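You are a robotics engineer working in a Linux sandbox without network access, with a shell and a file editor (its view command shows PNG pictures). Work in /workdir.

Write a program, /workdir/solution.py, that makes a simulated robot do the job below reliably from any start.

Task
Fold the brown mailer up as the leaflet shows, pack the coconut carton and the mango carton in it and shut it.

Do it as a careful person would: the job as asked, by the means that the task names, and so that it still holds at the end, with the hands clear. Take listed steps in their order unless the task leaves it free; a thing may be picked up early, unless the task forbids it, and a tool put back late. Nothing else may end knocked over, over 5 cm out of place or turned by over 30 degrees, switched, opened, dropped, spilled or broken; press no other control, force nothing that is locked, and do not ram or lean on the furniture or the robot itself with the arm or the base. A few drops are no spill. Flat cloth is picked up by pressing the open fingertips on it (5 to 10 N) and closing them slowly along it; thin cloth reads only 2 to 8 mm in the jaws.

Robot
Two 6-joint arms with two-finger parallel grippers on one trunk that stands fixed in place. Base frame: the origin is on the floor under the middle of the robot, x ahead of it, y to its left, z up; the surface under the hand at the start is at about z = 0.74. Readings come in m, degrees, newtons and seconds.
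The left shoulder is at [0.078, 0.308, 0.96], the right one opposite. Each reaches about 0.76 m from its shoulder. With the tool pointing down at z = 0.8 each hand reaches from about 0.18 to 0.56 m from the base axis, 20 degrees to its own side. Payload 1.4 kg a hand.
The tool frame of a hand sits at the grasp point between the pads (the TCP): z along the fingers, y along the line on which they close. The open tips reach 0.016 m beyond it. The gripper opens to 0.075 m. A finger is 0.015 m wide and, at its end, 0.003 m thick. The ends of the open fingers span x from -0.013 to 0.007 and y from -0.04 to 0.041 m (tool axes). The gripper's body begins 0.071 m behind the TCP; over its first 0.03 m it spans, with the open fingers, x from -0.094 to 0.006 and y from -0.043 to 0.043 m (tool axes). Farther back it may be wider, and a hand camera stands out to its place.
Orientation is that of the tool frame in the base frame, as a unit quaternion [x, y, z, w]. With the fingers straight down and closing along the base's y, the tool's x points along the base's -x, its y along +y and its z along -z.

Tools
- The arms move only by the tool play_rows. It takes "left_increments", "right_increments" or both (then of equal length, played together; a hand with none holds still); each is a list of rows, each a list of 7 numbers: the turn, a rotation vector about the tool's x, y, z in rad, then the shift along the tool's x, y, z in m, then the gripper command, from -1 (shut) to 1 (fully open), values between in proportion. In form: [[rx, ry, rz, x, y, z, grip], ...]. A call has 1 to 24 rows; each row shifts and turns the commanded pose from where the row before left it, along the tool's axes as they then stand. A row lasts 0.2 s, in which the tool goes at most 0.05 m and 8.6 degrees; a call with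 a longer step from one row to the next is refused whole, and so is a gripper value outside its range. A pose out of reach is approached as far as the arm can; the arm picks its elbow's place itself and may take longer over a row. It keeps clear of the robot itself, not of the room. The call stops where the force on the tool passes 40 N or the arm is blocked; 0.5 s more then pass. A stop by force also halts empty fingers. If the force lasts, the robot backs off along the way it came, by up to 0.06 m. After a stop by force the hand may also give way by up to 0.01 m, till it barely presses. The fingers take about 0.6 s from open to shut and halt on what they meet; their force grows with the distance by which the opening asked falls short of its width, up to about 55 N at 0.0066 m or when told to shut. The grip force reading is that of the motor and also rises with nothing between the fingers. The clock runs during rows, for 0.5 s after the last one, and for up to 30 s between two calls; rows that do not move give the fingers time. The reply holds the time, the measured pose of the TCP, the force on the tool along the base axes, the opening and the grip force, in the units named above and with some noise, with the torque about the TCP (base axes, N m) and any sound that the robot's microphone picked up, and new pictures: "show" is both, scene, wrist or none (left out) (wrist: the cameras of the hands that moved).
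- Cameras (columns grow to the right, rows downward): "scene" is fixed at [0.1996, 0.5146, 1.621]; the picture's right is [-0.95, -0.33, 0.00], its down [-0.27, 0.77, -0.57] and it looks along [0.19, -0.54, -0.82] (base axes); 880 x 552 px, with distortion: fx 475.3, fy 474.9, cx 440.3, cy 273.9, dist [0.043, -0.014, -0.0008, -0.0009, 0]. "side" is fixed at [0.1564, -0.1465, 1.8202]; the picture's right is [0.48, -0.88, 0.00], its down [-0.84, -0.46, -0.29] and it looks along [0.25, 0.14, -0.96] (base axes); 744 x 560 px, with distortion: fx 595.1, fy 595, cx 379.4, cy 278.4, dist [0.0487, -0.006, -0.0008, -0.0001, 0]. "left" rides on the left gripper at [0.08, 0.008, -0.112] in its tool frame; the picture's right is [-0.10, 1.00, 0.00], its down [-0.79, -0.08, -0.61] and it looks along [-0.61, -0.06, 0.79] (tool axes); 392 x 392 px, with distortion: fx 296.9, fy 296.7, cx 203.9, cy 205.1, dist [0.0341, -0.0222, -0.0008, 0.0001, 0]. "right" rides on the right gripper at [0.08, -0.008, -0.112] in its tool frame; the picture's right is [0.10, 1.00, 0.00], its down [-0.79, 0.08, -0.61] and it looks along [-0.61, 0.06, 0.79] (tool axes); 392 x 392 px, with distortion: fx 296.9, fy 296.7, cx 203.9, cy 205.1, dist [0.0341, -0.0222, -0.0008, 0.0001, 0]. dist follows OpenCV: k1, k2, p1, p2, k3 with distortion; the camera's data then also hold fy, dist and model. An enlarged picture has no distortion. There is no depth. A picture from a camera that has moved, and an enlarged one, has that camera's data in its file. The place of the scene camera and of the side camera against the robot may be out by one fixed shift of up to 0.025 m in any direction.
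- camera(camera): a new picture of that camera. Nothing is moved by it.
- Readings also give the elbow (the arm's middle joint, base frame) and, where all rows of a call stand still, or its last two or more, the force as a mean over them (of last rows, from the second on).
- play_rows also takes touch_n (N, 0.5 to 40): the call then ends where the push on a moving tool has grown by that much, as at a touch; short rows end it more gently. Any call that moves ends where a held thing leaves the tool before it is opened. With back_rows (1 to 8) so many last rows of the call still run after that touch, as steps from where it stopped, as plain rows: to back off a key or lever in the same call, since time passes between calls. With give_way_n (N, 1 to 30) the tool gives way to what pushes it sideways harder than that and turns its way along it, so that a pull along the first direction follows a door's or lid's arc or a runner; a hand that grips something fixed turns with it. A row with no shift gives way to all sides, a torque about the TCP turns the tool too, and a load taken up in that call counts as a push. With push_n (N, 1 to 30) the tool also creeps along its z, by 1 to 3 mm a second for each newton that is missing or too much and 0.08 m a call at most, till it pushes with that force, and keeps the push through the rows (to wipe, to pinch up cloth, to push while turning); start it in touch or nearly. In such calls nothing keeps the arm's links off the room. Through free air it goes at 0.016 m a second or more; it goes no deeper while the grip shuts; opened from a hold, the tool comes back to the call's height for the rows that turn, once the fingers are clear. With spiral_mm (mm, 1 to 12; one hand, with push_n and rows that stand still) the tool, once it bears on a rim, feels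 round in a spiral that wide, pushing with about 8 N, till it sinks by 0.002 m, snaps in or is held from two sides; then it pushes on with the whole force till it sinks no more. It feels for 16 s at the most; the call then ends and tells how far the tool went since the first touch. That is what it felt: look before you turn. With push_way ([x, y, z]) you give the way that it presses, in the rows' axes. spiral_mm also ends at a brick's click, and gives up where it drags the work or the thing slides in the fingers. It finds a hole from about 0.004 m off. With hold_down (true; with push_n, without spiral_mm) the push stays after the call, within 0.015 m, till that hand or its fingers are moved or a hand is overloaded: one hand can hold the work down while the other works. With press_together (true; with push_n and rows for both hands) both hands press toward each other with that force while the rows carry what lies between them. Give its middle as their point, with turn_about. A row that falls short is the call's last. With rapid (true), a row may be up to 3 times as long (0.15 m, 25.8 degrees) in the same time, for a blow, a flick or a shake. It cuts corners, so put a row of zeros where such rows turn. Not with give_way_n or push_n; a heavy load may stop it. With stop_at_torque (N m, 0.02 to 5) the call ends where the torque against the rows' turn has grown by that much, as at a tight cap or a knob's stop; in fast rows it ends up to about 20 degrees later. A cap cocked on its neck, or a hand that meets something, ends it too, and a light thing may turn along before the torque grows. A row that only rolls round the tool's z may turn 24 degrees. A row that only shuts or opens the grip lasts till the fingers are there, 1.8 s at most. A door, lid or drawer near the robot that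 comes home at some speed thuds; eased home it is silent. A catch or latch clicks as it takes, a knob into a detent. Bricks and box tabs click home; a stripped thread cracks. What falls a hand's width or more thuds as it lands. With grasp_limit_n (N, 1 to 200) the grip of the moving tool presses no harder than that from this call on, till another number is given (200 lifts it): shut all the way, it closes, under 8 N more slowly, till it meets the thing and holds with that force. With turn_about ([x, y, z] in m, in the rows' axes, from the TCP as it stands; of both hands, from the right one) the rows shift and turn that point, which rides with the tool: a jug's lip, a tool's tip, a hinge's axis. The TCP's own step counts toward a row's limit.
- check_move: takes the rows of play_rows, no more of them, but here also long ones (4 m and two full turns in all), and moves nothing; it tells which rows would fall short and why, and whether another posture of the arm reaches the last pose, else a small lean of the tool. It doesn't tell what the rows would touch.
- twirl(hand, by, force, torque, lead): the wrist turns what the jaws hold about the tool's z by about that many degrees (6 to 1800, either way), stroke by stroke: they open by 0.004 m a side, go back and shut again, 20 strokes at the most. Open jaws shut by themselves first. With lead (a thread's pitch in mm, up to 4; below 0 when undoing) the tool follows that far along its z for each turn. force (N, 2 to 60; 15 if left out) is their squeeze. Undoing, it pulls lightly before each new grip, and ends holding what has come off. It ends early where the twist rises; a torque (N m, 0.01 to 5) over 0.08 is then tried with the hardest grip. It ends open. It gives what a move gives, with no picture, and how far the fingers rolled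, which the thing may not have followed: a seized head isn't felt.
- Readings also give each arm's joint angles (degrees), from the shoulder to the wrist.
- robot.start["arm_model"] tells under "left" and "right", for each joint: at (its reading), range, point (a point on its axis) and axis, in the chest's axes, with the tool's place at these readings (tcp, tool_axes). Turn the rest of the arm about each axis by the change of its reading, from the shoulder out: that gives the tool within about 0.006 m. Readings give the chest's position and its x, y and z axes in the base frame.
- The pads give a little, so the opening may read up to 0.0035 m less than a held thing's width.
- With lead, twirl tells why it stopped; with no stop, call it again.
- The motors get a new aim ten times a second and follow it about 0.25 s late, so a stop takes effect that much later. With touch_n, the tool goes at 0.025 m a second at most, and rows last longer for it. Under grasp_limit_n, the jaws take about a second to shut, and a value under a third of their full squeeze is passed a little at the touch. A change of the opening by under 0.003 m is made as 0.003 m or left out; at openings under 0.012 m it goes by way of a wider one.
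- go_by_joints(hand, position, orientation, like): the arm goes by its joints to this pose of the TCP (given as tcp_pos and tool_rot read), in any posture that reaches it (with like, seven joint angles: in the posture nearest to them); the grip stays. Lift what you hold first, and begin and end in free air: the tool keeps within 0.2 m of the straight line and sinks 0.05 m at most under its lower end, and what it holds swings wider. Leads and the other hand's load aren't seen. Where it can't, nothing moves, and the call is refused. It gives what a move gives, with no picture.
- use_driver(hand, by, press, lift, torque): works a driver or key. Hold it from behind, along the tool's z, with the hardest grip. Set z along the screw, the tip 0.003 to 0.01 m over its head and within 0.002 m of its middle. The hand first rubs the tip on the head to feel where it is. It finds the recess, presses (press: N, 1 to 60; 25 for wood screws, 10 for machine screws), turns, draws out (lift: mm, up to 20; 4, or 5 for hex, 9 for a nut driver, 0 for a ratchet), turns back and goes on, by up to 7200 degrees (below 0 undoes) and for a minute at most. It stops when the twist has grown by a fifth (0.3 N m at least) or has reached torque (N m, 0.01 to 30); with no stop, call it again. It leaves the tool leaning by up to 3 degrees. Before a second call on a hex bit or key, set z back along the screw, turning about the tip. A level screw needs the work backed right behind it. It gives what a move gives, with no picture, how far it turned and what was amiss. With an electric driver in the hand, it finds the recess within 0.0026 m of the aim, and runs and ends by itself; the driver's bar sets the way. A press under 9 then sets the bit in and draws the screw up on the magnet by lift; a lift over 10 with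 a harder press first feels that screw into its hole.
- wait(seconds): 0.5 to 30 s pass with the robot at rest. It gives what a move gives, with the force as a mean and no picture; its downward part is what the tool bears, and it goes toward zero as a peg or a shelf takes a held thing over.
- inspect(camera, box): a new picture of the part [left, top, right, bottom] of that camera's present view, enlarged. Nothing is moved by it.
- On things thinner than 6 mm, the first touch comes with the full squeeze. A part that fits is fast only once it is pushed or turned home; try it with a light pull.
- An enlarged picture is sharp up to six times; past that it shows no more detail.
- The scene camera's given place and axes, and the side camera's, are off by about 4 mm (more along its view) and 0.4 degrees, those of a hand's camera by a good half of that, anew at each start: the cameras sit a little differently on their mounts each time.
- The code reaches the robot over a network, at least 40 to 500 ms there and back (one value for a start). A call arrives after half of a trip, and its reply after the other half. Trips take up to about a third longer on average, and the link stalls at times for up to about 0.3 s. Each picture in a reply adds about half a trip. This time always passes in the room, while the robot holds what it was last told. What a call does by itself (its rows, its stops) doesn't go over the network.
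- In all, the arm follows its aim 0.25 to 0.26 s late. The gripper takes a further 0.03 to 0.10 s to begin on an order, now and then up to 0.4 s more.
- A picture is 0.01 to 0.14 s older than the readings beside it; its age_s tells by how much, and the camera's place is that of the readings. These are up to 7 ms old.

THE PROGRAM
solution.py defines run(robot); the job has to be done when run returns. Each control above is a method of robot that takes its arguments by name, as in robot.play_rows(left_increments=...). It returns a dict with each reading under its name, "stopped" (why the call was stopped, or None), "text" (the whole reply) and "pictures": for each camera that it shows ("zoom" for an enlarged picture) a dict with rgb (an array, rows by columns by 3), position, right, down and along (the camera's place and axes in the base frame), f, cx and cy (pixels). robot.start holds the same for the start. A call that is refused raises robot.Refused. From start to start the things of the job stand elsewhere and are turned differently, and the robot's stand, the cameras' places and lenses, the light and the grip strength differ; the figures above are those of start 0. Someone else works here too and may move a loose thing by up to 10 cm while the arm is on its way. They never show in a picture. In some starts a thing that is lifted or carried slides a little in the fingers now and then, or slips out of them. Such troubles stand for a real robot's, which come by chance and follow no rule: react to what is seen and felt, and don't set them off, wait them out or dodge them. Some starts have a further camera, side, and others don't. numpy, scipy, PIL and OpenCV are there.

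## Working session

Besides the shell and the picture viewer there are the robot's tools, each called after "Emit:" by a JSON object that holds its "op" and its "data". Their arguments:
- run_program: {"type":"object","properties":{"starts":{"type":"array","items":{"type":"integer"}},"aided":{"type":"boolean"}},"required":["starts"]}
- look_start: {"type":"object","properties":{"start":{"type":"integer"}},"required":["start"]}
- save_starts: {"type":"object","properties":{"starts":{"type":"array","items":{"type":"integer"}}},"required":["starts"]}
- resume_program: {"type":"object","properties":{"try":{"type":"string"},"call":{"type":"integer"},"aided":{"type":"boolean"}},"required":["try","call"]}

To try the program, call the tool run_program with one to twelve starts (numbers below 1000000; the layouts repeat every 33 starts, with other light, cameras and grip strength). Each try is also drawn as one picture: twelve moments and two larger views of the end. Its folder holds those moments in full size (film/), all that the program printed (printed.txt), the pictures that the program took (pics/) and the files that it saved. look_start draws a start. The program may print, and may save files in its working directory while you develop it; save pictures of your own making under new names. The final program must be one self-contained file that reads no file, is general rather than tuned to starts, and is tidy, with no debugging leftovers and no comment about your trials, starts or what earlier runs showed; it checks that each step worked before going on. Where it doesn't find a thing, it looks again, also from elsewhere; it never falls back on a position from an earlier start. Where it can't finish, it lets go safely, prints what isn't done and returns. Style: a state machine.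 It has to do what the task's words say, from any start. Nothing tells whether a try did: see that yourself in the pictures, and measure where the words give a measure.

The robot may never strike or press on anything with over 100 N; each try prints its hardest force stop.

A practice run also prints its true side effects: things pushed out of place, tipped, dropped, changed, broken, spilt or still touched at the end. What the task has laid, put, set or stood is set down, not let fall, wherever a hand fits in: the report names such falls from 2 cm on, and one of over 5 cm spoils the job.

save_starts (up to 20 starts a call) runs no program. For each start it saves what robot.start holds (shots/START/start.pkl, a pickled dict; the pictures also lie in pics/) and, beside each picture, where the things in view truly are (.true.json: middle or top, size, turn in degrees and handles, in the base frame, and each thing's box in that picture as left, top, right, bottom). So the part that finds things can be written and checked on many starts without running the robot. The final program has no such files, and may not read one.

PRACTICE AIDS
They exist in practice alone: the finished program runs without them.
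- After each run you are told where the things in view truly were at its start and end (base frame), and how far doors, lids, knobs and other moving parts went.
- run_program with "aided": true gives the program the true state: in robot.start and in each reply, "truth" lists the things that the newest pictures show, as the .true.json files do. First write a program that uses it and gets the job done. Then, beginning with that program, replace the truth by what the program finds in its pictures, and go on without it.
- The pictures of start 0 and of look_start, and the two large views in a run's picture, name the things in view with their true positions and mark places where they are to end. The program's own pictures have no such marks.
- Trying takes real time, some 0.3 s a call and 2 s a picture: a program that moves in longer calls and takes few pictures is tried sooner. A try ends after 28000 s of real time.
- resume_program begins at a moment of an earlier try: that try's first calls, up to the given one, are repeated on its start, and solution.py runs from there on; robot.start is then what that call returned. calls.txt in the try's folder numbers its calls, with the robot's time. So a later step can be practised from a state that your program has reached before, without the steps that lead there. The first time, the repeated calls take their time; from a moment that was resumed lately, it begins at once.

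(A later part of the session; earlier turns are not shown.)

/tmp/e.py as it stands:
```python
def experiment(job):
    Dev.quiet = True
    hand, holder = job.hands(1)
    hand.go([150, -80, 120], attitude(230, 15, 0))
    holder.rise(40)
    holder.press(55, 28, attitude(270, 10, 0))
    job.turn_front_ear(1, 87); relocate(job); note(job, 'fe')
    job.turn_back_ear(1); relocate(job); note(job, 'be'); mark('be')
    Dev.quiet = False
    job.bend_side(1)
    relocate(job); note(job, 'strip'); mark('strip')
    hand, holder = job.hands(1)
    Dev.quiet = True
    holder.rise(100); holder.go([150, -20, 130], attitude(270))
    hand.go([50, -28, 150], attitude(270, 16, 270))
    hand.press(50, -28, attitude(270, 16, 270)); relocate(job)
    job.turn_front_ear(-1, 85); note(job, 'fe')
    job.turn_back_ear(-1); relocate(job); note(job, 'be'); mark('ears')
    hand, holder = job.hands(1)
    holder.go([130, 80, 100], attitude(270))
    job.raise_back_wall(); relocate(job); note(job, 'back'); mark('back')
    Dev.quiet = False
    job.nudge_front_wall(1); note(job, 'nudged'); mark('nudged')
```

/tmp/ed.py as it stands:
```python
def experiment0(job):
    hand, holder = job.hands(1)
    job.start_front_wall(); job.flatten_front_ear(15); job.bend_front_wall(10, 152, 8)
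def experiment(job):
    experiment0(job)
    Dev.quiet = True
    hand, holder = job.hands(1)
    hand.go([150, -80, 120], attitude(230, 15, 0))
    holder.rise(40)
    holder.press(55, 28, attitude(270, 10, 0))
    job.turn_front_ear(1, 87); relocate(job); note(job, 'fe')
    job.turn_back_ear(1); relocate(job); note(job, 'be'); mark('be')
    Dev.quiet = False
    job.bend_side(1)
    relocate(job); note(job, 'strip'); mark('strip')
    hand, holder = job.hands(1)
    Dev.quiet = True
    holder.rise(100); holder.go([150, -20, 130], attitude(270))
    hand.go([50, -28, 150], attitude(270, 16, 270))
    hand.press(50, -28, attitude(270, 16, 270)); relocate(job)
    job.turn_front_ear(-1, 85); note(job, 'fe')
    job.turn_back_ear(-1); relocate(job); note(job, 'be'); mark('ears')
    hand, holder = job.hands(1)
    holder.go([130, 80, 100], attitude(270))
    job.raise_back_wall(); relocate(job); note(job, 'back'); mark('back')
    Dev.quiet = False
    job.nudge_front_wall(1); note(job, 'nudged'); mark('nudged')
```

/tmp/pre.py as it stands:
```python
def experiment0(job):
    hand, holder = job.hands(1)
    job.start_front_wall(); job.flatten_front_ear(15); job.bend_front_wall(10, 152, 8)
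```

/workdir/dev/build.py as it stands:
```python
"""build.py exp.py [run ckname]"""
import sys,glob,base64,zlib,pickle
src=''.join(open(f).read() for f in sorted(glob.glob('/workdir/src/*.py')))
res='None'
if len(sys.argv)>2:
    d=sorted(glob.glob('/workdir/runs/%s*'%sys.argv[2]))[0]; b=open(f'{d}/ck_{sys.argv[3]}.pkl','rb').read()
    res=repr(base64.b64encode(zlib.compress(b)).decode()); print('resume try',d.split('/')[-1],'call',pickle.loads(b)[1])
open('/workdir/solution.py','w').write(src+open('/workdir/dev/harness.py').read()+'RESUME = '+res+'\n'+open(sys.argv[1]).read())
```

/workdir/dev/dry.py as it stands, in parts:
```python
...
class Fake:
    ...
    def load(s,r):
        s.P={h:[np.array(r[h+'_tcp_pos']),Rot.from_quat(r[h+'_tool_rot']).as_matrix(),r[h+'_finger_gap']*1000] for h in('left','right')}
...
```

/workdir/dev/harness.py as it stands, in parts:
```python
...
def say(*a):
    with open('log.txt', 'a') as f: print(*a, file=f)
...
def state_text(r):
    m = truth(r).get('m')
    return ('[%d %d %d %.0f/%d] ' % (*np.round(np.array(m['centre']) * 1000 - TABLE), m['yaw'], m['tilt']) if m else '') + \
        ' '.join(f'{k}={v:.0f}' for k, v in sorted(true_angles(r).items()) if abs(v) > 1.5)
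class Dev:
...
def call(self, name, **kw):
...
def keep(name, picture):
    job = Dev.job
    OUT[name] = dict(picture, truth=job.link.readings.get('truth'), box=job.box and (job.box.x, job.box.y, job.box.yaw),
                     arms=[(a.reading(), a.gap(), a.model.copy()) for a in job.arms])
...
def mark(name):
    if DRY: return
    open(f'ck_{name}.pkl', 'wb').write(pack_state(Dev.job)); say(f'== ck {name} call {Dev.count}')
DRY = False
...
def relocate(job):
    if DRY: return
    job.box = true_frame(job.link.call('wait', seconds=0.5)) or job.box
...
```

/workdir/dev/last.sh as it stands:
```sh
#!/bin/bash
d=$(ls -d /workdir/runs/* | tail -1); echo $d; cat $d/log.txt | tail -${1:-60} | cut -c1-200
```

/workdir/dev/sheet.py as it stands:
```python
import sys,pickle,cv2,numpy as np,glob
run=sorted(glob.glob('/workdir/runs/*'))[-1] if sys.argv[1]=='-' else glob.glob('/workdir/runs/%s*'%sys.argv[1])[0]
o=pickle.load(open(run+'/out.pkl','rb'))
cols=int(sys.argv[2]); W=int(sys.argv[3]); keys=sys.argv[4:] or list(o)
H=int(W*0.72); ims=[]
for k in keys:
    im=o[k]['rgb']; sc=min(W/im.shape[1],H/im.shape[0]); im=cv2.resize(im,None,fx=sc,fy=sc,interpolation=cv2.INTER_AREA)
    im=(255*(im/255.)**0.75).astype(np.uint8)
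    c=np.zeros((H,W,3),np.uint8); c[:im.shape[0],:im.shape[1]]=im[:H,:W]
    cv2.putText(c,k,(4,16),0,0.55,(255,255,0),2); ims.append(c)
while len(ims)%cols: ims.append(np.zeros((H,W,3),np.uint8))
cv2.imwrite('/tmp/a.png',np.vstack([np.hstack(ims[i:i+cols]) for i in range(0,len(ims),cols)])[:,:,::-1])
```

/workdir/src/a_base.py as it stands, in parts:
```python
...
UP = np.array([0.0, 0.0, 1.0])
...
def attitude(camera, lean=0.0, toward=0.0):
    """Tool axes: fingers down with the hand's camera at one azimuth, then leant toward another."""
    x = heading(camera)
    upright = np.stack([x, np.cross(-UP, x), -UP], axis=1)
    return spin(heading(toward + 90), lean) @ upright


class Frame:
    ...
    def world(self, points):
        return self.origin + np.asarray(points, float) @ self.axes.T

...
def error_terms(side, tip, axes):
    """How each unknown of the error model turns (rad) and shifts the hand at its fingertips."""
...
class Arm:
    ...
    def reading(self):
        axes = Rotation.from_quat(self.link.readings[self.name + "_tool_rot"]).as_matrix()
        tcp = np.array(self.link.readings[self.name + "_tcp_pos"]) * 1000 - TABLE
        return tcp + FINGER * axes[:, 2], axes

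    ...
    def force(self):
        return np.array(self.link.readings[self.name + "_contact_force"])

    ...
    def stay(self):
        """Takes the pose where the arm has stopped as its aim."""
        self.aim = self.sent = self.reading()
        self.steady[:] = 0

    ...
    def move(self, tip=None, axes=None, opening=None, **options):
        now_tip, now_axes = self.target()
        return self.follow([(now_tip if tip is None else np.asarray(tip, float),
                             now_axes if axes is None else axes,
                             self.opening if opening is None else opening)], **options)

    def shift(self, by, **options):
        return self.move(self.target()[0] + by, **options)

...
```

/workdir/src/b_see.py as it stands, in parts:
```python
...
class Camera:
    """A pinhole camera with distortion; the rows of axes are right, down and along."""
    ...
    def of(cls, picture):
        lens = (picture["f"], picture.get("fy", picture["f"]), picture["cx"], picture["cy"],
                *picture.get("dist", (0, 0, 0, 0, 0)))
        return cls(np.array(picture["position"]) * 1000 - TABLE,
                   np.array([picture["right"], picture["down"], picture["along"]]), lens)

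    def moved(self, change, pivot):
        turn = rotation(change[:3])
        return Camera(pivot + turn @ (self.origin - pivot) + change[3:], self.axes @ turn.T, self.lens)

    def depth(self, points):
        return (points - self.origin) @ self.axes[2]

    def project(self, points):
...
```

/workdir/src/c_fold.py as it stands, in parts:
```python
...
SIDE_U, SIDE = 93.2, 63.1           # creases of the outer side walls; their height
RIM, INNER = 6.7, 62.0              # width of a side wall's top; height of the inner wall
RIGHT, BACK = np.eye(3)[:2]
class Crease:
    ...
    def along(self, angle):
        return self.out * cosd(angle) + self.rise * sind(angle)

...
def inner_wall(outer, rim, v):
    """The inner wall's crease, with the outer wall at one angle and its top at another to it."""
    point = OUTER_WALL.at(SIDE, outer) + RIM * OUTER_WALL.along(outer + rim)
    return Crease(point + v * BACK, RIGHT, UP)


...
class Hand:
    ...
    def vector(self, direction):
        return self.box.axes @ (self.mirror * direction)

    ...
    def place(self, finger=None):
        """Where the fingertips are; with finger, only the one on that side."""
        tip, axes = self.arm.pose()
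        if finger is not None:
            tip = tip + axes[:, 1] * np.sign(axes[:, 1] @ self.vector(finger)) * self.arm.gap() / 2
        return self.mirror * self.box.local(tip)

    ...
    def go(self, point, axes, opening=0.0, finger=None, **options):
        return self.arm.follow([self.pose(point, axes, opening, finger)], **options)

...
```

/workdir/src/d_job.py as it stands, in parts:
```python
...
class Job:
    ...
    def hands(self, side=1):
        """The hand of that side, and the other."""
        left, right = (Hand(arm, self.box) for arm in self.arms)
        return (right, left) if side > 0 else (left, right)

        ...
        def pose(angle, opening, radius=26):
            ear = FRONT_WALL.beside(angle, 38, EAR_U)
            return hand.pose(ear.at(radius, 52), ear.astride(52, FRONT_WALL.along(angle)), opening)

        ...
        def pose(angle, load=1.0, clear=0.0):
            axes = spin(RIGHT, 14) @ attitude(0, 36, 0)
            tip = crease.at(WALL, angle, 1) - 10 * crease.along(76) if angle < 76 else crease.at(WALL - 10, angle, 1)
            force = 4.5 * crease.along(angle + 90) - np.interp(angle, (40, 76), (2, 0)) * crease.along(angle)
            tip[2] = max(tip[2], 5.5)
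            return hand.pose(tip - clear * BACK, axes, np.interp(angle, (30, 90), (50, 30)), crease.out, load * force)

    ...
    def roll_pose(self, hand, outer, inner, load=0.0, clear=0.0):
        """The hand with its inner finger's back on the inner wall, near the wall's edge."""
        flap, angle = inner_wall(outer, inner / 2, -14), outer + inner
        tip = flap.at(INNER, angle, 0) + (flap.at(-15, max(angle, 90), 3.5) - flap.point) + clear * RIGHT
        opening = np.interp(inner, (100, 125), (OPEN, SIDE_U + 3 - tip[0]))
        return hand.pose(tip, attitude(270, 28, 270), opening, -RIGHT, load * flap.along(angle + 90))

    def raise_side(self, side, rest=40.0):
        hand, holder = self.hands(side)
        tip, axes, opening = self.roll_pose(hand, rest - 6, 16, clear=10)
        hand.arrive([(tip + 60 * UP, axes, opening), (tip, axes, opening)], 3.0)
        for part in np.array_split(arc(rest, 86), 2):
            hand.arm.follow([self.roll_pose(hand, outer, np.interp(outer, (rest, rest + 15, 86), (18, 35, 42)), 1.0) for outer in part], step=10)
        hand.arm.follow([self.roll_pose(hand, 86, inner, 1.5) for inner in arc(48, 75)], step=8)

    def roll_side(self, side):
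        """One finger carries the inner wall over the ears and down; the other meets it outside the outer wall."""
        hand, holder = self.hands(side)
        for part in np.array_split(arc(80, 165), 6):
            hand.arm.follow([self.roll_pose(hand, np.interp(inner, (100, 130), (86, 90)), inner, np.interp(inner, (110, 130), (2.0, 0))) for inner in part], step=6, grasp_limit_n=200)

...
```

View /tmp/a.png

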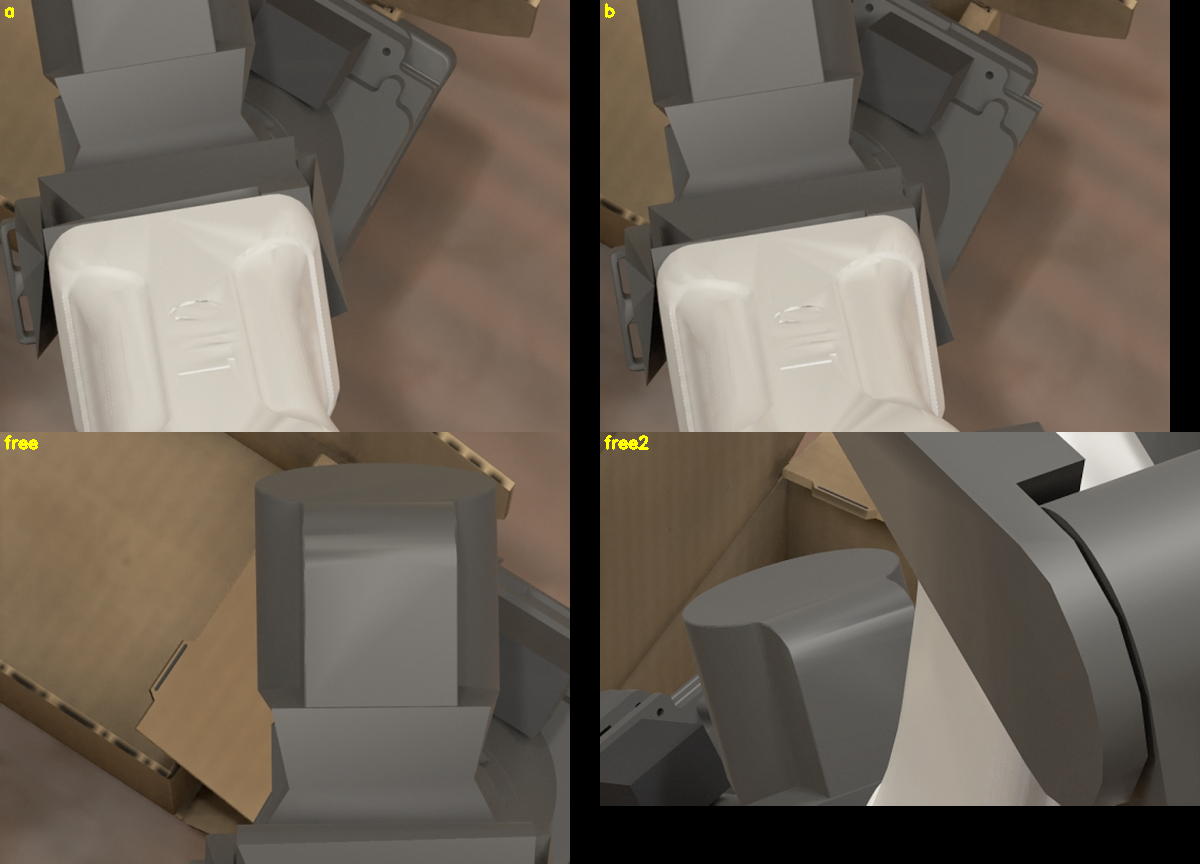

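```bash
cd /workdir; cat >> dev/harness.py <<'E'
def wristsnap(name, arm, at, half=40):
    if DRY: return
    job = Dev.job
    tip, axes = arm.pose()
    pic = job.link.call('camera', camera=arm.name)['pictures'][arm.name]
    cam = Camera.of(pic).moved(error_terms(arm.side, *arm.reading()) @ arm.model, arm.reading()[0])
    P = job.box.world(at); px = cam.project(P); w = half * cam.lens[0] / cam.depth(P)
    r = job.link.call('inspect', camera=arm.name, box=[int(np.clip(v, 0, 392)) for v in (px[0] - w, px[1] - w * 0.75, px[0] + w, px[1] + w * 0.75)])
    keep(name, r['pictures']['zoom']); say('snap', name, state_text(r))
E
cat > /tmp/e3.py <<'E'
def experiment(job):
    Dev.quiet = False; Dev.all = True
    relocate(job)
    hand, holder = job.hands(1)
    A = attitude(270, 28, 270)
    for gap, z in ((18, 22), (13, 22), (0, 22)):
        hand.go([SIDE_U - RIM / 2, -14, z], A, gap, rest=3, grasp_limit_n=12)
    holder.arm.move(opening=46, rest=2); holder.arm.shift(holder.vector([0, -30, 80]))
    holder.go([110, -20, 150], attitude(300)); holder.go([40, 0, 100], attitude(0), 75, rest=2)
    mark('look')
    wristsnap('a', holder.arm, [85, 5, 20], 70)
    wristsnap('a2', holder.arm, [85, 30, 5], 25)
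    for z in (17, 12, 7, 2, -3):
        hand.go([SIDE_U - RIM / 2, -14, z], A, 0, rest=3, step=3)
    wristsnap('b', holder.arm, [85, 5, 20], 70)
    wristsnap('b2', holder.arm, [85, 30, 5], 25)
    mark('pushed')
E
python dev/build.py /tmp/e3.py 048 rolled
```

```text
resume try 048_start32 call 327
```

Emit:
{"op": "resume_program", "data": {"try": "048_start32", "call": 327, "aided": true}}

```text
start 32: the program ran to its end; ended at 695 s after 21 calls; force stops 0; side effects: mailer right side is still touched; mailer right inner is still touched; picture: runs/049_start32/film.png
truly, at the start (base frame, m): brown mailer middle [0.347, -0.007, 0.741], turned -97.0 degrees; coconut carton middle [0.411, 0.362, 0.75], turned -127.0 degrees; brown mailer inside top [0.351, -0.007, 0.743], turned -97.0 degrees; mango carton middle [0.432, -0.413, 0.75], turned 156.0 degrees; brown mailer left inner wall middle [0.369, 0.186, 0.741], turned to 0.0 degrees (shut 90.0, open 0.0); brown mailer left wall top middle [0.365, 0.152, 0.741], turned to 0.0 degrees (shut 90.0, open 0.0); brown mailer right inner wall middle [0.325, -0.2, 0.741], turned to 0.0 degrees (shut 90.0, open 0.0); brown mailer right wall top middle [0.329, -0.166, 0.741], turned to 0.0 degrees (shut 90.0, open 0.0); brown mailer left outer wall middle [0.361, 0.117, 0.741], turned to -0.0 degrees (shut 90.0, open 0.0); brown mailer right outer wall middle [0.333, -0.131, 0.741], turned to -0.0 degrees (shut 90.0, open 0.0); brown mailer right back ear middle [0.42, -0.131, 0.741], turned to 0.0 degrees (shut 90.0, open 0.0); brown mailer left front ear middle [0.274, 0.117, 0.741], turned to -0.0 degrees (shut 90.0, open 0.0); brown mailer left back ear middle [0.446, 0.097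, 0.741], turned to 0.0 degrees (shut 90.0, open 0.0); brown mailer right front ear middle [0.248, -0.111, 0.741], turned to -0.0 degrees (shut 90.0, open 0.0); brown mailer right lid wing middle [0.509, -0.131, 0.741], turned to 0.0 degrees (shut 90.0, open 0.0); brown mailer back wall middle [0.435, -0.017, 0.741], turned to -0.0 degrees (shut 90.0, open 0.0)
truly, at the end (base frame, m): brown mailer middle [0.373, 0.004, 0.742], turned -88.0 degrees; coconut carton middle [0.411, 0.362, 0.75], turned -127.0 degrees; brown mailer inside top [0.377, 0.004, 0.744], turned -88.0 degrees; mango carton middle [0.432, -0.413, 0.75], turned 156.0 degrees; brown mailer right front ear middle [0.345, -0.087, 0.771], turned to 89.6 degrees (shut 90.0, open 0.0); brown mailer right inner wall middle [0.376, -0.083, 0.776], turned to 110.8 degrees (shut 90.0, open 0.0); brown mailer right outer wall middle [0.376, -0.089, 0.773], turned to 90.0 degrees (shut 90.0, open 0.0); brown mailer right wall top middle [0.376, -0.086, 0.806], turned to 69.3 degrees (shut 90.0, open 0.0); brown mailer right back ear middle [0.412, -0.085, 0.775], turned to 89.6 degrees (shut 90.0, open 0.0); brown mailer left lid wing middle [0.442, 0.111, 0.86], turned to 0.5 degrees (shut 90.0, open 0.0); brown mailer front wall middle [0.317, 0.002, 0.774], turned to 91.1 degrees (shut 90.0, open 0.0); brown mailer left front ear middle [0.338, 0.095, 0.773], turned to 84.6 degrees (shut 90.0, open 0.0); brown mailer lid middle [0.446, 0.006, 0.859], turned to -1.3 degrees (shut 90.0, open 0.0); brown mailer left back ear middle [0.406, 0.101, 0.776], turned to 75.5 degrees (shut 90.0, open 0.0); brown mailer right lid wing middle [0.45, -0.099, 0.858], turned to 0.0 degrees (shut 90.0, open 0.0); brown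 mailer back wall middle [0.433, 0.006, 0.774], turned to 82.3 degrees (shut 90.0, open 0.0)
truly, parts that move: brown mailer left inner wall turns from 90 (shut) to 0 (open) degrees: 0 at the start, 0 to 0 on the way, 0 at the end; brown mailer left wall top turns from 90 (shut) to 0 (open) degrees: 0 at the start, -0.1 to 0 on the way, -0.1 at the end; brown mailer right inner wall turns from 90 (shut) to 0 (open) degrees: 0 at the start, 0 to 110.8 on the way, 110.8 at the end; brown mailer right wall top turns from 90 (shut) to 0 (open) degrees: 0 at the start, 0 to 83.5 on the way, 69.3 at the end; brown mailer left outer wall turns from 90 (shut) to 0 (open) degrees: -0 at the start, -0 to 0.1 on the way, 0.1 at the end; brown mailer right outer wall turns from 90 (shut) to 0 (open) degrees: -0 at the start, -0 to 90.4 on the way, 90 at the end; brown mailer right back ear turns from 90 (shut) to 0 (open) degrees: 0 at the start, 0 to 90.1 on the way, 89.6 at the end; brown mailer left front ear turns from 90 (shut) to 0 (open) degrees: -0 at the start, -0 to 85 on the way, 84.6 at the end
```

```bash
cd /workdir; dev/last.sh 80 | sed 's/|O [-0-9 ]*//' | cut -c1-190; python dev/sheet.py - 2 600
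```

```text
/workdir/runs/049_start32
#329 673s r tip 89 -9 31 |e -1 4 9 |F -1 1 -1 |g 18  [373 1 1 -88/0] beL=73 beR=90 feL=85 feR=90 front=91 inR=83 outR=89 topR=84
#330 675s r tip 89 -10 31 |e -1 4 9 |F -1 -0 -0 |g 17  [373 0 1 -88/0] beL=73 beR=90 feL=85 feR=90 front=91 inR=88 outR=90 topR=80
#331 677s r tip 89 -10 31 |e -1 4 9 |F -2 1 -1 |g 17  [373 0 1 -88/0] beL=73 beR=90 feL=85 feR=90 front=91 inR=89 outR=90 topR=79
#332 678s l tip -100 22 31 |e 0 0 5 |F -0 1 1 |g 46  [373 1 2 -88/0] beL=76 beR=90 feL=85 feR=90 front=91 inR=95 outR=90 topR=76
#333 680s l tip -92 -6 112 |e 8 3 6 |F -1 0 -2 |g 46  [373 2 2 -88/0] back=82 beL=76 beR=90 feL=85 feR=90 front=91 inR=96 outR=90 topR=75
#334 682s l tip -103 -13 149 |e 7 7 -1 |F -2 -2 -1 |g 0  [373 2 2 -88/0] back=82 beL=76 beR=90 feL=85 feR=90 front=91 inR=101 outR=90 topR=72
#335 685s l tip -63 -10 116 |e -23 -10 16 |F -2 -2 -0 |g 58 left hand out of reach, approached as far as the arm can: row 7 (row 7: the arm would meet the other arm; short by 0.011 m and 7.0
== ck look call 335
snap a [373 4 2 -88/1] back=82 beL=76 beR=90 feL=85 feR=90 front=91 inR=111 outR=90 topR=69
snap a2 [373 4 2 -88/1] back=82 beL=76 beR=90 feL=85 feR=90 front=91 inR=111 outR=90 topR=69
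#340 688s r tip 89 -10 31 |e -1 4 14 |F -2 2 0 |g 9 right hand out of reach, approached as far as the arm can: row 1 (row 1: the arm would meet the other arm; short by 0.005 m and 0.0 degree
#341 689s r tip 89 -10 31 |e -1 4 19 |F -1 -0 0 |g 9 right hand out of reach, approached as far as the arm can: row 2 (row 2: the arm would meet the other arm; short by 0.003 m and 0.0 degre
#342 690s r tip 89 -10 31 |e -1 4 24 |F -0 0 -1 |g 9 right hand out of reach, approached as far as the arm can: row 1 (row 1: the arm would meet the other arm; short by 0.004 m and 1.0 degre
#343 692s r tip 89 -10 31 |e -1 4 29 |F 1 1 -0 |g 9 right hand out of reach, approached as far as the arm can: row 1 (row 1: the arm would meet the other arm; short by 0.004 m and 1.0 degree
#344 693s r tip 89 -10 31 |e -1 4 34 |F 0 0 0 |g 9 right hand out of reach, approached as far as the arm can: row 1 (row 1: the arm would meet the other arm; short by 0.004 m and 1.0 degrees
snap b [373 4 2 -88/1] back=82 beL=76 beR=90 feL=85 feR=90 front=91 inR=111 outR=90 topR=69
snap b2 [373 4 2 -88/1] back=82 beL=76 beR=90 feL=85 feR=90 front=91 inR=111 outR=90 topR=69
== ck pushed call 348
```

View /tmp/a.png

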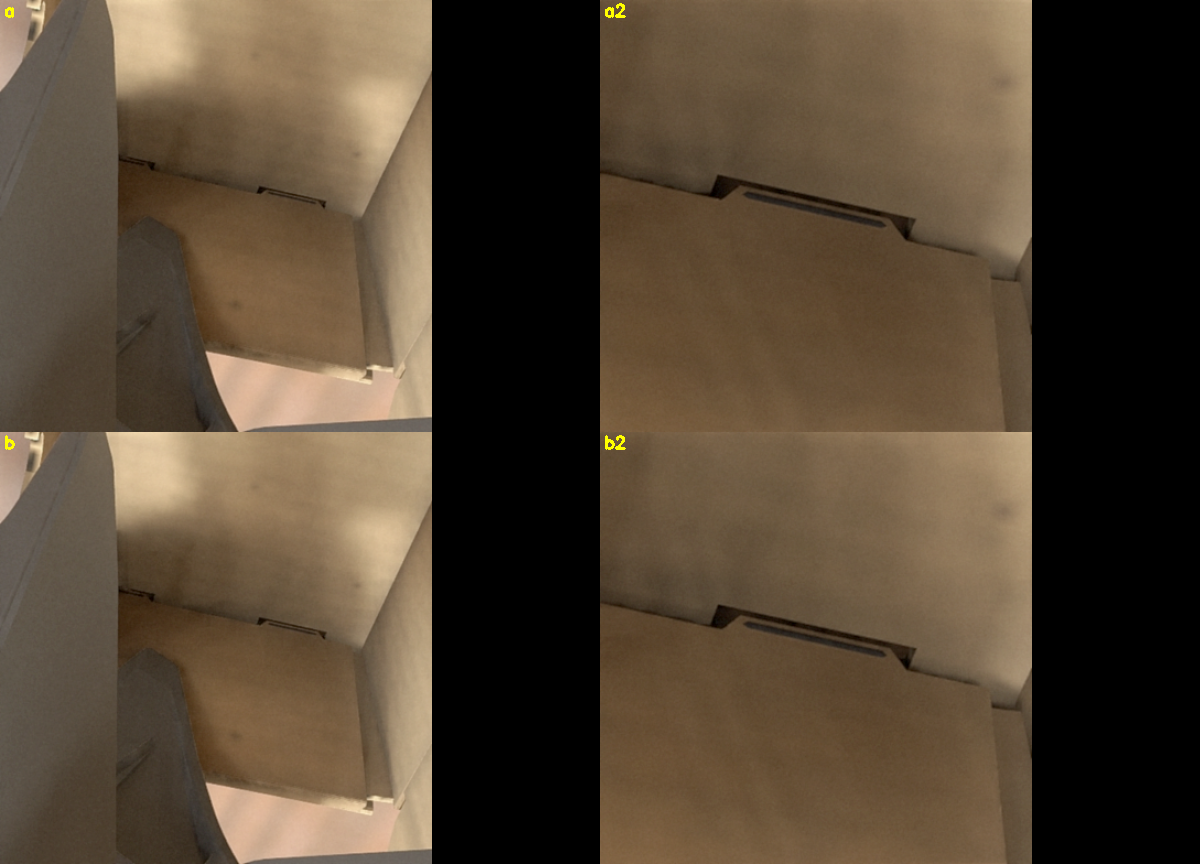

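```bash
cd /workdir; cat > /tmp/e3.py <<'E'
def experiment(job):
    Dev.quiet = False; Dev.all = True
    hand, holder = job.hands(1)
    holder.go([150, -20, 160], attitude(300), 0); relocate(job)
    hand, holder = job.hands(1)
    hand.arm.stay(); mark('away')
    for k in range(8):
        hand.arm.shift(-3 * UP, rest=3, step=3)
    mark('pushed')
    hand.arm.shift(15 * UP, rest=3, step=3)
    hand.arm.stay()
    tip = hand.place()
    for lean, z in ((32, 22), (36, 16), (40, 12), (40, 8), (40, 4), (44, 4), (48, 4), (52, 4)):
        hand.go([tip[0], 0, z], attitude(270, lean, 270), 11, rest=3, step=4)
    hand.go([tip[0], 0, 15], attitude(270, 40, 270), 11, rest=3, step=4)
    hand.go([tip[0], 0, 15], attitude(270, 40, 270), 30, rest=3, step=4)
E
python dev/build.py /tmp/e3.py 049 look
```

```text
resume try 049_start32 call 335
```

Emit:
{"op": "resume_program", "data": {"try": "049_start32", "call": 335, "aided": true}}

```text
start 32: the program ran to its end; ended at 722 s after 21 calls; force stops 0; side effects: mailer right side is still touched; mailer right inner is still touched; picture: runs/050_start32/film.png
truly, at the start (base frame, m): brown mailer middle [0.347, -0.007, 0.741], turned -97.0 degrees; coconut carton middle [0.411, 0.362, 0.75], turned -127.0 degrees; brown mailer inside top [0.351, -0.007, 0.743], turned -97.0 degrees; mango carton middle [0.432, -0.413, 0.75], turned 156.0 degrees; brown mailer left inner wall middle [0.369, 0.186, 0.741], turned to 0.0 degrees (shut 90.0, open 0.0); brown mailer left wall top middle [0.365, 0.152, 0.741], turned to 0.0 degrees (shut 90.0, open 0.0); brown mailer right inner wall middle [0.325, -0.2, 0.741], turned to 0.0 degrees (shut 90.0, open 0.0); brown mailer right wall top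 middle [0.329, -0.166, 0.741], turned to 0.0 degrees (shut 90.0, open 0.0); brown mailer left outer wall middle [0.361, 0.117, 0.741], turned to -0.0 degrees (shut 90.0, open 0.0); brown mailer right outer wall middle [0.333, -0.131, 0.741], turned to -0.0 degrees (shut 90.0, open 0.0); brown mailer right back ear middle [0.42, -0.131, 0.741], turned to 0.0 degrees (shut 90.0, open 0.0); brown mailer left front ear middle [0.274, 0.117, 0.741], turned to -0.0 degrees (shut 90.0, open 0.0); brown mailer left back ear middle [0.446, 0.097, 0.741], turned to 0.0 degrees (shut 90.0, open 0.0); brown mailer right front ear middle [0.248, -0.111, 0.741], turned to -0.0 degrees (shut 90.0, open 0.0); brown mailer right lid wing middle [0.509, -0.131, 0.741], turned to 0.0 degrees (shut 90.0, open 0.0); brown mailer back wall middle [0.435, -0.017, 0.741], turned to -0.0 degrees (shut 90.0, open 0.0)
truly, at the end (base frame, m): brown mailer middle [0.364, -0.007, 0.741], turned -89.0 degrees; coconut carton middle [0.411, 0.362, 0.75], turned -127.0 degrees; mango carton middle [0.432, -0.413, 0.75], turned 156.0 degrees; brown mailer right inner wall middle [0.366, -0.083, 0.779], turned to 94.2 degrees (shut 90.0, open 0.0); brown mailer right outer wall middle [0.366, -0.101, 0.773], turned to 88.8 degrees (shut 90.0, open 0.0); brown mailer right front ear middle [0.335, -0.098, 0.772], turned to 89.5 degrees (shut 90.0, open 0.0); brown mailer right wall top middle [0.366, -0.098, 0.806], turned to 63.9 degrees (shut 90.0, open 0.0); brown mailer right back ear middle [0.403, -0.096, 0.775], turned to 89.2 degrees (shut 90.0, open 0.0); brown mailer front wall middle [0.308, -0.008, 0.773], turned to 89.8 degrees (shut 90.0, open 0.0); brown mailer back wall middle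 [0.426, -0.005, 0.773], turned to 80.4 degrees (shut 90.0, open 0.0); brown mailer left lid wing middle [0.438, 0.1, 0.858], turned to 0.5 degrees (shut 90.0, open 0.0); brown mailer right lid wing middle [0.443, -0.11, 0.858], turned to 0.0 degrees (shut 90.0, open 0.0); brown mailer lid middle [0.441, -0.005, 0.858], turned to -0.4 degrees (shut 90.0, open 0.0); brown mailer left front ear middle [0.33, 0.085, 0.772], turned to 84.5 degrees (shut 90.0, open 0.0); brown mailer left back ear middle [0.399, 0.09, 0.775], turned to 75.7 degrees (shut 90.0, open 0.0); brown mailer left wall top middle [0.36, 0.153, 0.742], turned to 0.1 degrees (shut 90.0, open 0.0)
truly, parts that move: brown mailer left inner wall turns from 90 (shut) to 0 (open) degrees: 0 at the start, 0 to 0 on the way, 0 at the end; brown mailer left wall top turns from 90 (shut) to 0 (open) degrees: 0 at the start, -0.1 to 0.1 on the way, 0.1 at the end; brown mailer right inner wall turns from 90 (shut) to 0 (open) degrees: 0 at the start, 0 to 110.7 on the way, 94.2 at the end; brown mailer right wall top turns from 90 (shut) to 0 (open) degrees: 0 at the start, 0 to 83.5 on the way, 63.9 at the end; brown mailer left outer wall turns from 90 (shut) to 0 (open) degrees: -0 at the start, -0.1 to 0.3 on the way, 0 at the end; brown mailer right outer wall turns from 90 (shut) to 0 (open) degrees: -0 at the start, -0 to 90.3 on the way, 88.8 at the end; brown mailer right back ear turns from 90 (shut) to 0 (open) degrees: 0 at the start, 0 to 89.2 on the way, 89.2 at the end; brown mailer left front ear turns from 90 (shut) to 0 (open) degrees: -0 at the start, -0 to 85 on the way, 84.5 at the end
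```

```bash
cd /workdir; dev/last.sh 80 | sed 's/|O [-0-9 ]*//; s/be[LR]=[0-9]* //g; s/fe[LR]=[0-9]* //g' | cut -c1-220
```

```text
/workdir/runs/050_start32
#336 687s l tip -150 -18 159 |e 0 2 -1 |F 1 2 -0 |g 0  [373 4 2 -88/1] back=82 front=91 inR=111 outR=90 topR=69
== ck away call 337
#338 690s r tip 92 -10 30 |e 1 0 2 |F 1 -3 11 |g 9  [373 4 2 -88/0] back=82 front=91 inR=111 outR=90 topR=69
#339 692s r tip 92 -10 28 |e 1 1 3 |F 1 -5 14 |g 9  [373 4 2 -88/0] back=82 front=91 inR=110 outR=90 topR=70
#340 693s r tip 92 -9 25 |e 1 2 3 |F 1 -4 14 |g 9  
#341 695s r tip 92 -8 22 |e 1 3 3 |F 0 -6 15 |g 9  
#342 697s r tip 92 -7 20 |e 1 4 4 |F 1 -5 14 |g 9  [373 4 2 -88/0] back=82 front=91 inR=109 outR=90 topR=71
#343 698s r tip 92 -7 18 |e 0 4 5 |F 2 -5 15 |g 9  [373 4 2 -88/0] back=82 front=91 inR=109 outR=90 topR=72
#344 700s r tip 91 -6 16 |e -0 4 6 |F 1 -3 15 |g 9  [373 4 2 -88/0] back=82 front=91 inR=108 outR=90 topR=72
#345 702s r tip 92 -5 12 |e 0 6 6 |F 1 -3 14 |g 9  [373 4 2 -88/0] back=82 front=91 inR=108 outR=90 topR=73
== ck pushed call 345
#346 704s r tip 96 -11 22 |e 4 -0 1 |F -1 -0 -0 |g 9  [366 0 8 -87/2] back=83 front=91 inR=108 outR=90 topR=73
#347 706s r tip 95 -0 22 |e -1 -0 0 |F -1 1 2 |g 11  [368 1 2 -86/0] back=82 front=91 inR=108 outR=90 topR=69
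#348 708s r tip 94 -2 17 |e -1 -2 1 |F 0 1 1 |g 11  [369 0 1 -86/0] back=82 front=91 inR=108 outR=90 topR=69
#349 710s r tip 94 -1 12 |e -2 -1 0 |F 1 -1 3 |g 12  [369 0 1 -87/0] back=82 front=91 inR=108 outR=90 topR=69
#350 711s r tip 94 -0 10 |e -2 -0 2 |F 1 -1 4 |g 11  [369 0 1 -87/0] back=82 front=91 inR=109 outR=90 topR=69
#351 713s r tip 95 1 9 |e -1 1 5 |F 4 -7 20 |g 12  
#352 715s r tip 93 8 13 |e -3 8 9 |F 3 -4 16 |g 12  [372 2 1 -86/0] back=82 front=90 inR=109 outR=90 topR=70
#353 716s r tip 92 12 18 |e -4 12 14 |F 4 -8 24 |g 12  [372 2 1 -86/0] back=82 front=90 inR=108 outR=90 topR=69
#354 718s r tip 90 15 24 |e -6 15 20 |F 4 -6 25 |g 12  [372 2 1 -86/0] back=82 front=90 inR=109 outR=90 topR=68
#355 720s r tip 93 4 21 |e -3 4 6 |F -1 1 0 |g 11  [366 2 1 -89/0] back=82 front=90 inR=109 outR=90 topR=69
#356 722s r tip 92 2 20 |e -3 2 5 |F 0 0 0 |g 30  [364 -7 1 -89/0] back=80 front=90 inR=94 outR=89 topR=64
```

```bash
cd /workdir; python - <<'E'
s=open('src/d_job.py').read()
s=s.replace("flap, angle = inner_wall(outer, inner / 2, -14), outer + inner","flap, angle = inner_wall(outer, inner / 2, 26), outer + inner")
s=s.replace("return hand.pose(tip, attitude(270, 28, 270), opening, -RIGHT, load * flap.along(angle + 90))","return hand.pose(tip, attitude(270, 49, 270), opening, -RIGHT, load * flap.along(angle + 90))")
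open('src/d_job.py','w').write(s)
E
cat > /tmp/e3.py <<'E'
def experiment(job):
    Dev.quiet = False; Dev.all = True
    hand, holder = job.hands(1)
    hand.go([130, -30, 150], attitude(270, 30, 270), 75)
    job.raise_side(1, 35); mark('raised')
    job.roll_side(1); mark('rolled')
    A = attitude(270, 49, 270)
    for gap, z in ((16, 20), (11, 19)):
        hand.go([SIDE_U - RIM / 2, 26, z], A, gap, rest=3)
    mark('shut')
    for k in range(8):
        hand.arm.shift(-3 * UP, rest=2, step=3)
        if hand.arm.force()[2] > 33: break
    mark('pushed')
    hand.go([SIDE_U - RIM / 2, 26, 20], A, 11, rest=3)
    hand.go([SIDE_U - RIM / 2, 26, 20], A, 30, rest=3)
E
python - <<'E'
s=open('/tmp/e.py').read()+open('/tmp/e3.py').read().replace('def experiment(job):\n','')
open('/tmp/ed.py','w').write(open('/tmp/pre.py').read()+s.replace('def experiment(job):','def experiment(job):\n    experiment0(job)'))
E
python dev/build.py /tmp/ed.py; python dev/dry.py 378 | tail -22; python dev/build.py /tmp/e3.py 047 nudged
```

```text
-- be
call 62 ['r'] {'TABLE': (1, 'f-1_1')}
call 63 ['r'] {'TABLE': (3, 'f-1_1')}
-- strip
-- ears
-- back
-- nudged
-- raised
-- rolled
-- shut
call 145 ['r'] {'TABLE': (4, 'f+1_1')}
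call 146 ['r'] {'TABLE': (1, 'f+1_1')}
call 147 ['r'] {'TABLE': (-2, 'f+1_1')}
call 148 ['r'] {'TABLE': (-5, 'f+1_1')}
-- pushed
calls 150 time 314
resume try 047_start32 call 312
```

Emit:
{"op": "resume_program", "data": {"try": "047_start32", "call": 312, "aided": true}}

```text
start 32: the program ran to its end; ended at 682 s after 22 calls; force stops 0; side effects: mailer left back ear is still touched; mailer right inner is still touched; picture: runs/051_start32/film.png
truly, at the start (base frame, m): brown mailer middle [0.347, -0.007, 0.741], turned -97.0 degrees; coconut carton middle [0.411, 0.362, 0.75], turned -127.0 degrees; brown mailer inside top [0.351, -0.007, 0.743], turned -97.0 degrees; mango carton middle [0.432, -0.413, 0.75], turned 156.0 degrees; brown mailer left inner wall middle [0.369, 0.186, 0.741], turned to 0.0 degrees (shut 90.0, open 0.0); brown mailer left wall top middle [0.365, 0.152, 0.741], turned to 0.0 degrees (shut 90.0, open 0.0); brown mailer right inner wall middle [0.325, -0.2, 0.741], turned to 0.0 degrees (shut 90.0, open 0.0); brown mailer right wall top middle [0.329, -0.166, 0.741], turned to 0.0 degrees (shut 90.0, open 0.0); brown mailer left outer wall middle [0.361, 0.117, 0.741], turned to -0.0 degrees (shut 90.0, open 0.0); brown mailer right outer wall middle [0.333, -0.131, 0.741], turned to -0.0 degrees (shut 90.0, open 0.0); brown mailer right back ear middle [0.42, -0.131, 0.741], turned to 0.0 degrees (shut 90.0, open 0.0); brown mailer left front ear middle [0.274, 0.117, 0.741], turned to -0.0 degrees (shut 90.0, open 0.0); brown mailer left back ear middle [0.446, 0.097, 0.741], turned to 0.0 degrees (shut 90.0, open 0.0); brown mailer right front ear middle [0.248, -0.111, 0.741], turned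 to -0.0 degrees (shut 90.0, open 0.0); brown mailer right lid wing middle [0.509, -0.131, 0.741], turned to 0.0 degrees (shut 90.0, open 0.0); brown mailer back wall middle [0.435, -0.017, 0.741], turned to -0.0 degrees (shut 90.0, open 0.0)
truly, at the end (base frame, m): brown mailer middle [0.375, 0.004, 0.742], turned -93.0 degrees; coconut carton middle [0.411, 0.362, 0.75], turned -127.0 degrees; brown mailer inside top [0.379, 0.004, 0.743], turned -93.0 degrees; mango carton middle [0.432, -0.413, 0.75], turned 156.0 degrees; brown mailer left back ear middle [0.415, 0.098, 0.773], turned to 76.4 degrees (shut 90.0, open 0.0); brown mailer right outer wall middle [0.371, -0.09, 0.773], turned to 89.0 degrees (shut 90.0, open 0.0); brown mailer right inner wall middle [0.371, -0.076, 0.777], turned to 99.2 degrees (shut 90.0, open 0.0); brown mailer right wall top middle [0.371, -0.087, 0.806], turned to 66.3 degrees (shut 90.0, open 0.0); brown mailer left front ear middle [0.349, 0.097, 0.771], turned to 84.8 degrees (shut 90.0, open 0.0); brown mailer right front ear middle [0.34, -0.085, 0.771], turned to 89.5 degrees (shut 90.0, open 0.0); brown mailer left outer wall middle [0.382, 0.129, 0.742], turned to 0.0 degrees (shut 90.0, open 0.0); brown mailer left wall top middle [0.384, 0.163, 0.742], turned to -0.1 degrees (shut 90.0, open 0.0); brown mailer left lid wing middle [0.445, 0.106, 0.86], turned to 0.5 degrees (shut 90.0, open 0.0); brown mailer back wall middle [0.434, 0.001, 0.773], turned to 86.1 degrees (shut 90.0, open 0.0); brown mailer right lid wing middle [0.435, -0.105, 0.86], turned to 0.0 degrees (shut 90.0, open 0.0); brown mailer left inner wall middle [0.385, 0.198, 0.742], turned to 0.0 degrees (shut 90.0, open 0.0)
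truly, parts that move: brown mailer left inner wall turns from 90 (shut) to 0 (open) degrees: 0 at the start, 0 to 0 on the way, 0 at the end; brown mailer left wall top turns from 90 (shut) to 0 (open) degrees: 0 at the start, -0.1 to 0 on the way, -0.1 at the end; brown mailer right inner wall turns from 90 (shut) to 0 (open) degrees: 0 at the start, 0 to 109.2 on the way, 99.2 at the end; brown mailer right wall top turns from 90 (shut) to 0 (open) degrees: 0 at the start, 0 to 80 on the way, 66.3 at the end; brown mailer left outer wall turns from 90 (shut) to 0 (open) degrees: -0 at the start, -0 to 0.1 on the way, 0 at the end; brown mailer right outer wall turns from 90 (shut) to 0 (open) degrees: -0 at the start, -0 to 90.5 on the way, 89 at the end; brown mailer right back ear turns from 90 (shut) to 0 (open) degrees: 0 at the start, 0 to 91.7 on the way, 89.4 at the end; brown mailer left front ear turns from 90 (shut) to 0 (open) degrees: -0 at the start, -0 to 84.9 on the way, 84.8 at the end
```

```bash
cd /workdir; dev/last.sh 80 | sed 's/be[L]=[0-9]* //g; s/fe[L]=[0-9]* //g' | cut -c1-220
```

```text
/workdir/runs/051_start32
#313 646s r tip 134 -31 146 |e 4 -1 -4 |F -2 1 0 |g 75  [378 -2 1 -91/0] back=86 front=92 inR=14 topR=4
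#314 648s r tip 253 21 111 |e 4 -5 -13 |F 0 1 1 |g 75  [377 -2 1 -91/0] back=86 front=92 inR=14 topR=4
#315 649s r tip 245 27 66 |e -4 1 1 |F -0 -0 2 |g 75  [377 -2 1 -91/0] back=86 front=92 inR=14 outR=35 topR=4
#316 651s r tip 247 26 65 |e -1 -0 0 |F -2 0 0 |g 75  
#317 654s r tip 165 29 114 |e 1 3 6 |F 2 -1 1 |g 75  [377 -2 1 -91/0] back=86 beR=86 inR=19 outR=66 topR=8
#318 656s r tip 109 28 116 |e 5 3 6 |F 3 -1 1 |g 75  [377 -2 1 -91/0] beR=90 feR=91 inR=22 outR=90 topR=11
#319 658s r tip 90 30 99 |e 3 7 12 |F 2 -1 1 |g 75  [377 -2 1 -91/0] beR=90 feR=91 inR=36 outR=90 topR=26
== ck raised call 319
#320 660s r tip 86 30 88 |e 1 8 14 |F 1 1 3 |g 75  [377 -2 1 -91/0] beR=90 feR=91 inR=38 outR=90 topR=35
#321 662s r tip 81 30 74 |e -2 8 13 |F 1 -1 3 |g 72  [377 -2 1 -91/0] beR=90 feR=91 inR=39 outR=90 topR=50
#322 663s r tip 72 33 62 |e -5 9 15 |F 1 -0 3 |g 57  [377 -2 1 -91/0] back=86 beR=90 feR=91 inR=39 outR=90 topR=63
#323 665s r tip 74 36 53 |e 1 10 16 |F 1 -0 4 |g 45  [377 -2 1 -91/0] back=86 beR=90 feR=91 inR=51 outR=90 topR=66
#324 666s r tip 79 37 46 |e 1 11 18 |F 1 -1 5 |g 36 |O -2 -0 6  [378 -1 1 -91/0] back=86 beR=90 feR=91 inR=66 outR=90 topR=69
#325 667s r tip 84 37 37 |e 1 11 16 |F 1 -2 4 |g 24 |O -2 1 6  [378 0 1 -91/0] back=86 beR=90 feR=91 inR=77 outR=90 topR=80
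== ck rolled call 325
#326 669s r tip 89 37 37 |e -1 11 17 |F -2 -0 2 |g 16 STOP stopped in row 4 (right hand): the held thing left the tool; the comma  [378 0 2 -91/0] back=86 beR=89 feR=90 inR=102 outR=89 t
#327 671s r tip 87 32 23 |e -3 6 4 |F 0 1 2 |g 15  [377 1 1 -92/0] back=86 beR=90 feR=90 inR=104 outR=90 topR=70
== ck shut call 327
#328 673s r tip 88 33 23 |e -2 7 7 |F 1 -1 5 |g 13 STOP stopped in row 1 (right hand): the held thing left the tool; the comma  [377 1 2 -92/0] back=86 beR=90 feR=90 inR=105 outR=90 topR
#329 674s r tip 88 33 22 |e -0 -0 2 |F 5 -7 19 |g 13  
#330 676s r tip 87 35 23 |e -1 2 5 |F 8 -8 23 |g 12  [378 2 1 -91/0] back=86 beR=92 feR=92 inR=106 outR=90 topR=69
#331 678s r tip 86 38 23 |e -2 5 9 |F 9 -13 31 |g 12  [379 4 2 -91/0] back=86 beR=92 feR=92 inR=106 outR=90 topR=69
#332 679s r tip 86 39 20 |e -2 6 9 |F 10 -14 34 |g 12  [380 5 2 -91/0] back=86 beR=92 feR=92 inR=106 outR=90 topR=69
== ck pushed call 332
#333 680s r tip 87 33 25 |e -2 7 5 |F -0 0 0 |g 10 STOP stopped in row 3 (right hand): the held thing left the tool; the comma  [376 4 1 -93/0] back=86 beR=90 feR=90 inR=109 outR=90 topR
#334 682s r tip 86 29 23 |e -4 3 3 |F -0 0 1 |g 30  [376 4 2 -93/0] back=86 beR=89 feR=90 inR=99 outR=89 topR=66
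```

```bash
cd /workdir; cat > /tmp/q.py <<'E'
import pickle,numpy as np,sys,glob
np.set_printoptions(precision=2,suppress=True)
for run,lo in (('051',326),('050',337),('045',0)):
  D=pickle.load(open(glob.glob(f'/workdir/runs/{run}*')[0]+'/data.pkl','rb'))
  print(run)
  for side,sent,(tip,axes),F,T,st,n in D:
    if side==1 and n>=lo and np.linalg.norm(F)>12:
        f=axes.T@F; t=axes.T@T*1000
        r=np.cross(f,t)/(f@f); d=f/np.linalg.norm(f)
        out=[]
        for x in (6.5,):
            k=(x-r[0])/d[0]; out.append(r+k*d-[0,0,16])
        print(n,'F tool',f.round(0),'T',t.round(0),'line meets x=6.5 at (from tips)',out[0].round(0),'pitch',round(t@d))
E
python /tmp/q.py
```

```text
051
329 F tool [-11.  -4. -17.] T [ -63. 1627.   19.] line meets x=6.5 at (from tips) [   6.  -16. -145.] pitch -273
330 F tool [-14.  -7. -21.] T [-854. 1661.   13.] line meets x=6.5 at (from tips) [   6.    6. -123.] pitch 40
331 F tool [-19.  -7. -28.] T [-720. 2057.  -63.] line meets x=6.5 at (from tips) [   6.    1. -117.] pitch 49
332 F tool [-21.  -8. -31.] T [-785. 2059.  -97.] line meets x=6.5 at (from tips) [   6.    1. -107.] pitch 72
050
339 F tool [ -3.   0. -14.] T [161.  -5.  -4.] line meets x=6.5 at (from tips) [  7. -11.  19.] pitch -27
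340 F tool [ -3.   0. -14.] T [122.   3.   9.] line meets x=6.5 at (from tips) [ 6. -8. 11.] pitch -36
341 F tool [ -3.   1. -15.] T [231.   8. -23.] line meets x=6.5 at (from tips) [  6. -16.  16.] pitch -19
342 F tool [ -3.  -0. -15.] T [192.   7. -11.] line meets x=6.5 at (from tips) [  6. -12.  10.] pitch -33
343 F tool [ -4.  -1. -15.] T [155. -17.  21.] line meets x=6.5 at (from tips) [ 6. -8. 15.] pitch -57
344 F tool [ -5.  -0. -14.] T [ 95. -27.  -2.] line meets x=6.5 at (from tips) [ 6. -5.  8.] pitch -29
345 F tool [ -5.  -0. -14.] T [158. -21. -53.] line meets x=6.5 at (from tips) [  6. -11.   8.] pitch 0
351 F tool [ -8.  -3. -19.] T [-129.  647.   43.] line meets x=6.5 at (from tips) [  6.  -0. -78.] pitch -69
352 F tool [ -9.  -2. -14.] T [-50. 615. -30.] line meets x=6.5 at (from tips) [  6.  -2. -72.] pitch -4
353 F tool [-14.  -3. -21.] T [-137. 1136. -128.] line meets x=6.5 at (from tips) [  7.  -4. -86.] pitch 56
354 F tool [-18.  -2. -18.] T [-131. 1369. -219.] line meets x=6.5 at (from tips) [  7.  -7. -85.] pitch 116
045
322 F tool [ -7.  -4. -12.] T [-475.  709. -110.] line meets x=6.5 at (from tips) [   6.    2. -105.] pitch 114
323 F tool [-15.  -7. -32.] T [-681. 1539. -242.] line meets x=6.5 at (from tips) [   6.   -2. -105.] pitch 196
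324 F tool [ -9.  -2. -14.] T [-419.  913.  -55.] line meets x=6.5 at (from tips) [   6.    9. -106.] pitch 145
326 F tool [-18.  -4. -30.] T [-362. 1652. -359.] line meets x=6.5 at (from tips) [   6.   -4. -100.] pitch 305
327 F tool [-16.  -4. -23.] T [-252. 1041. -192.] line meets x=6.5 at (from tips) [  6.  -3. -74.] pitch 147
328 F tool [-13.  -0. -13.] T [  85.  931. -273.] line meets x=6.5 at (from tips) [  6. -15. -83.] pitch 123
```

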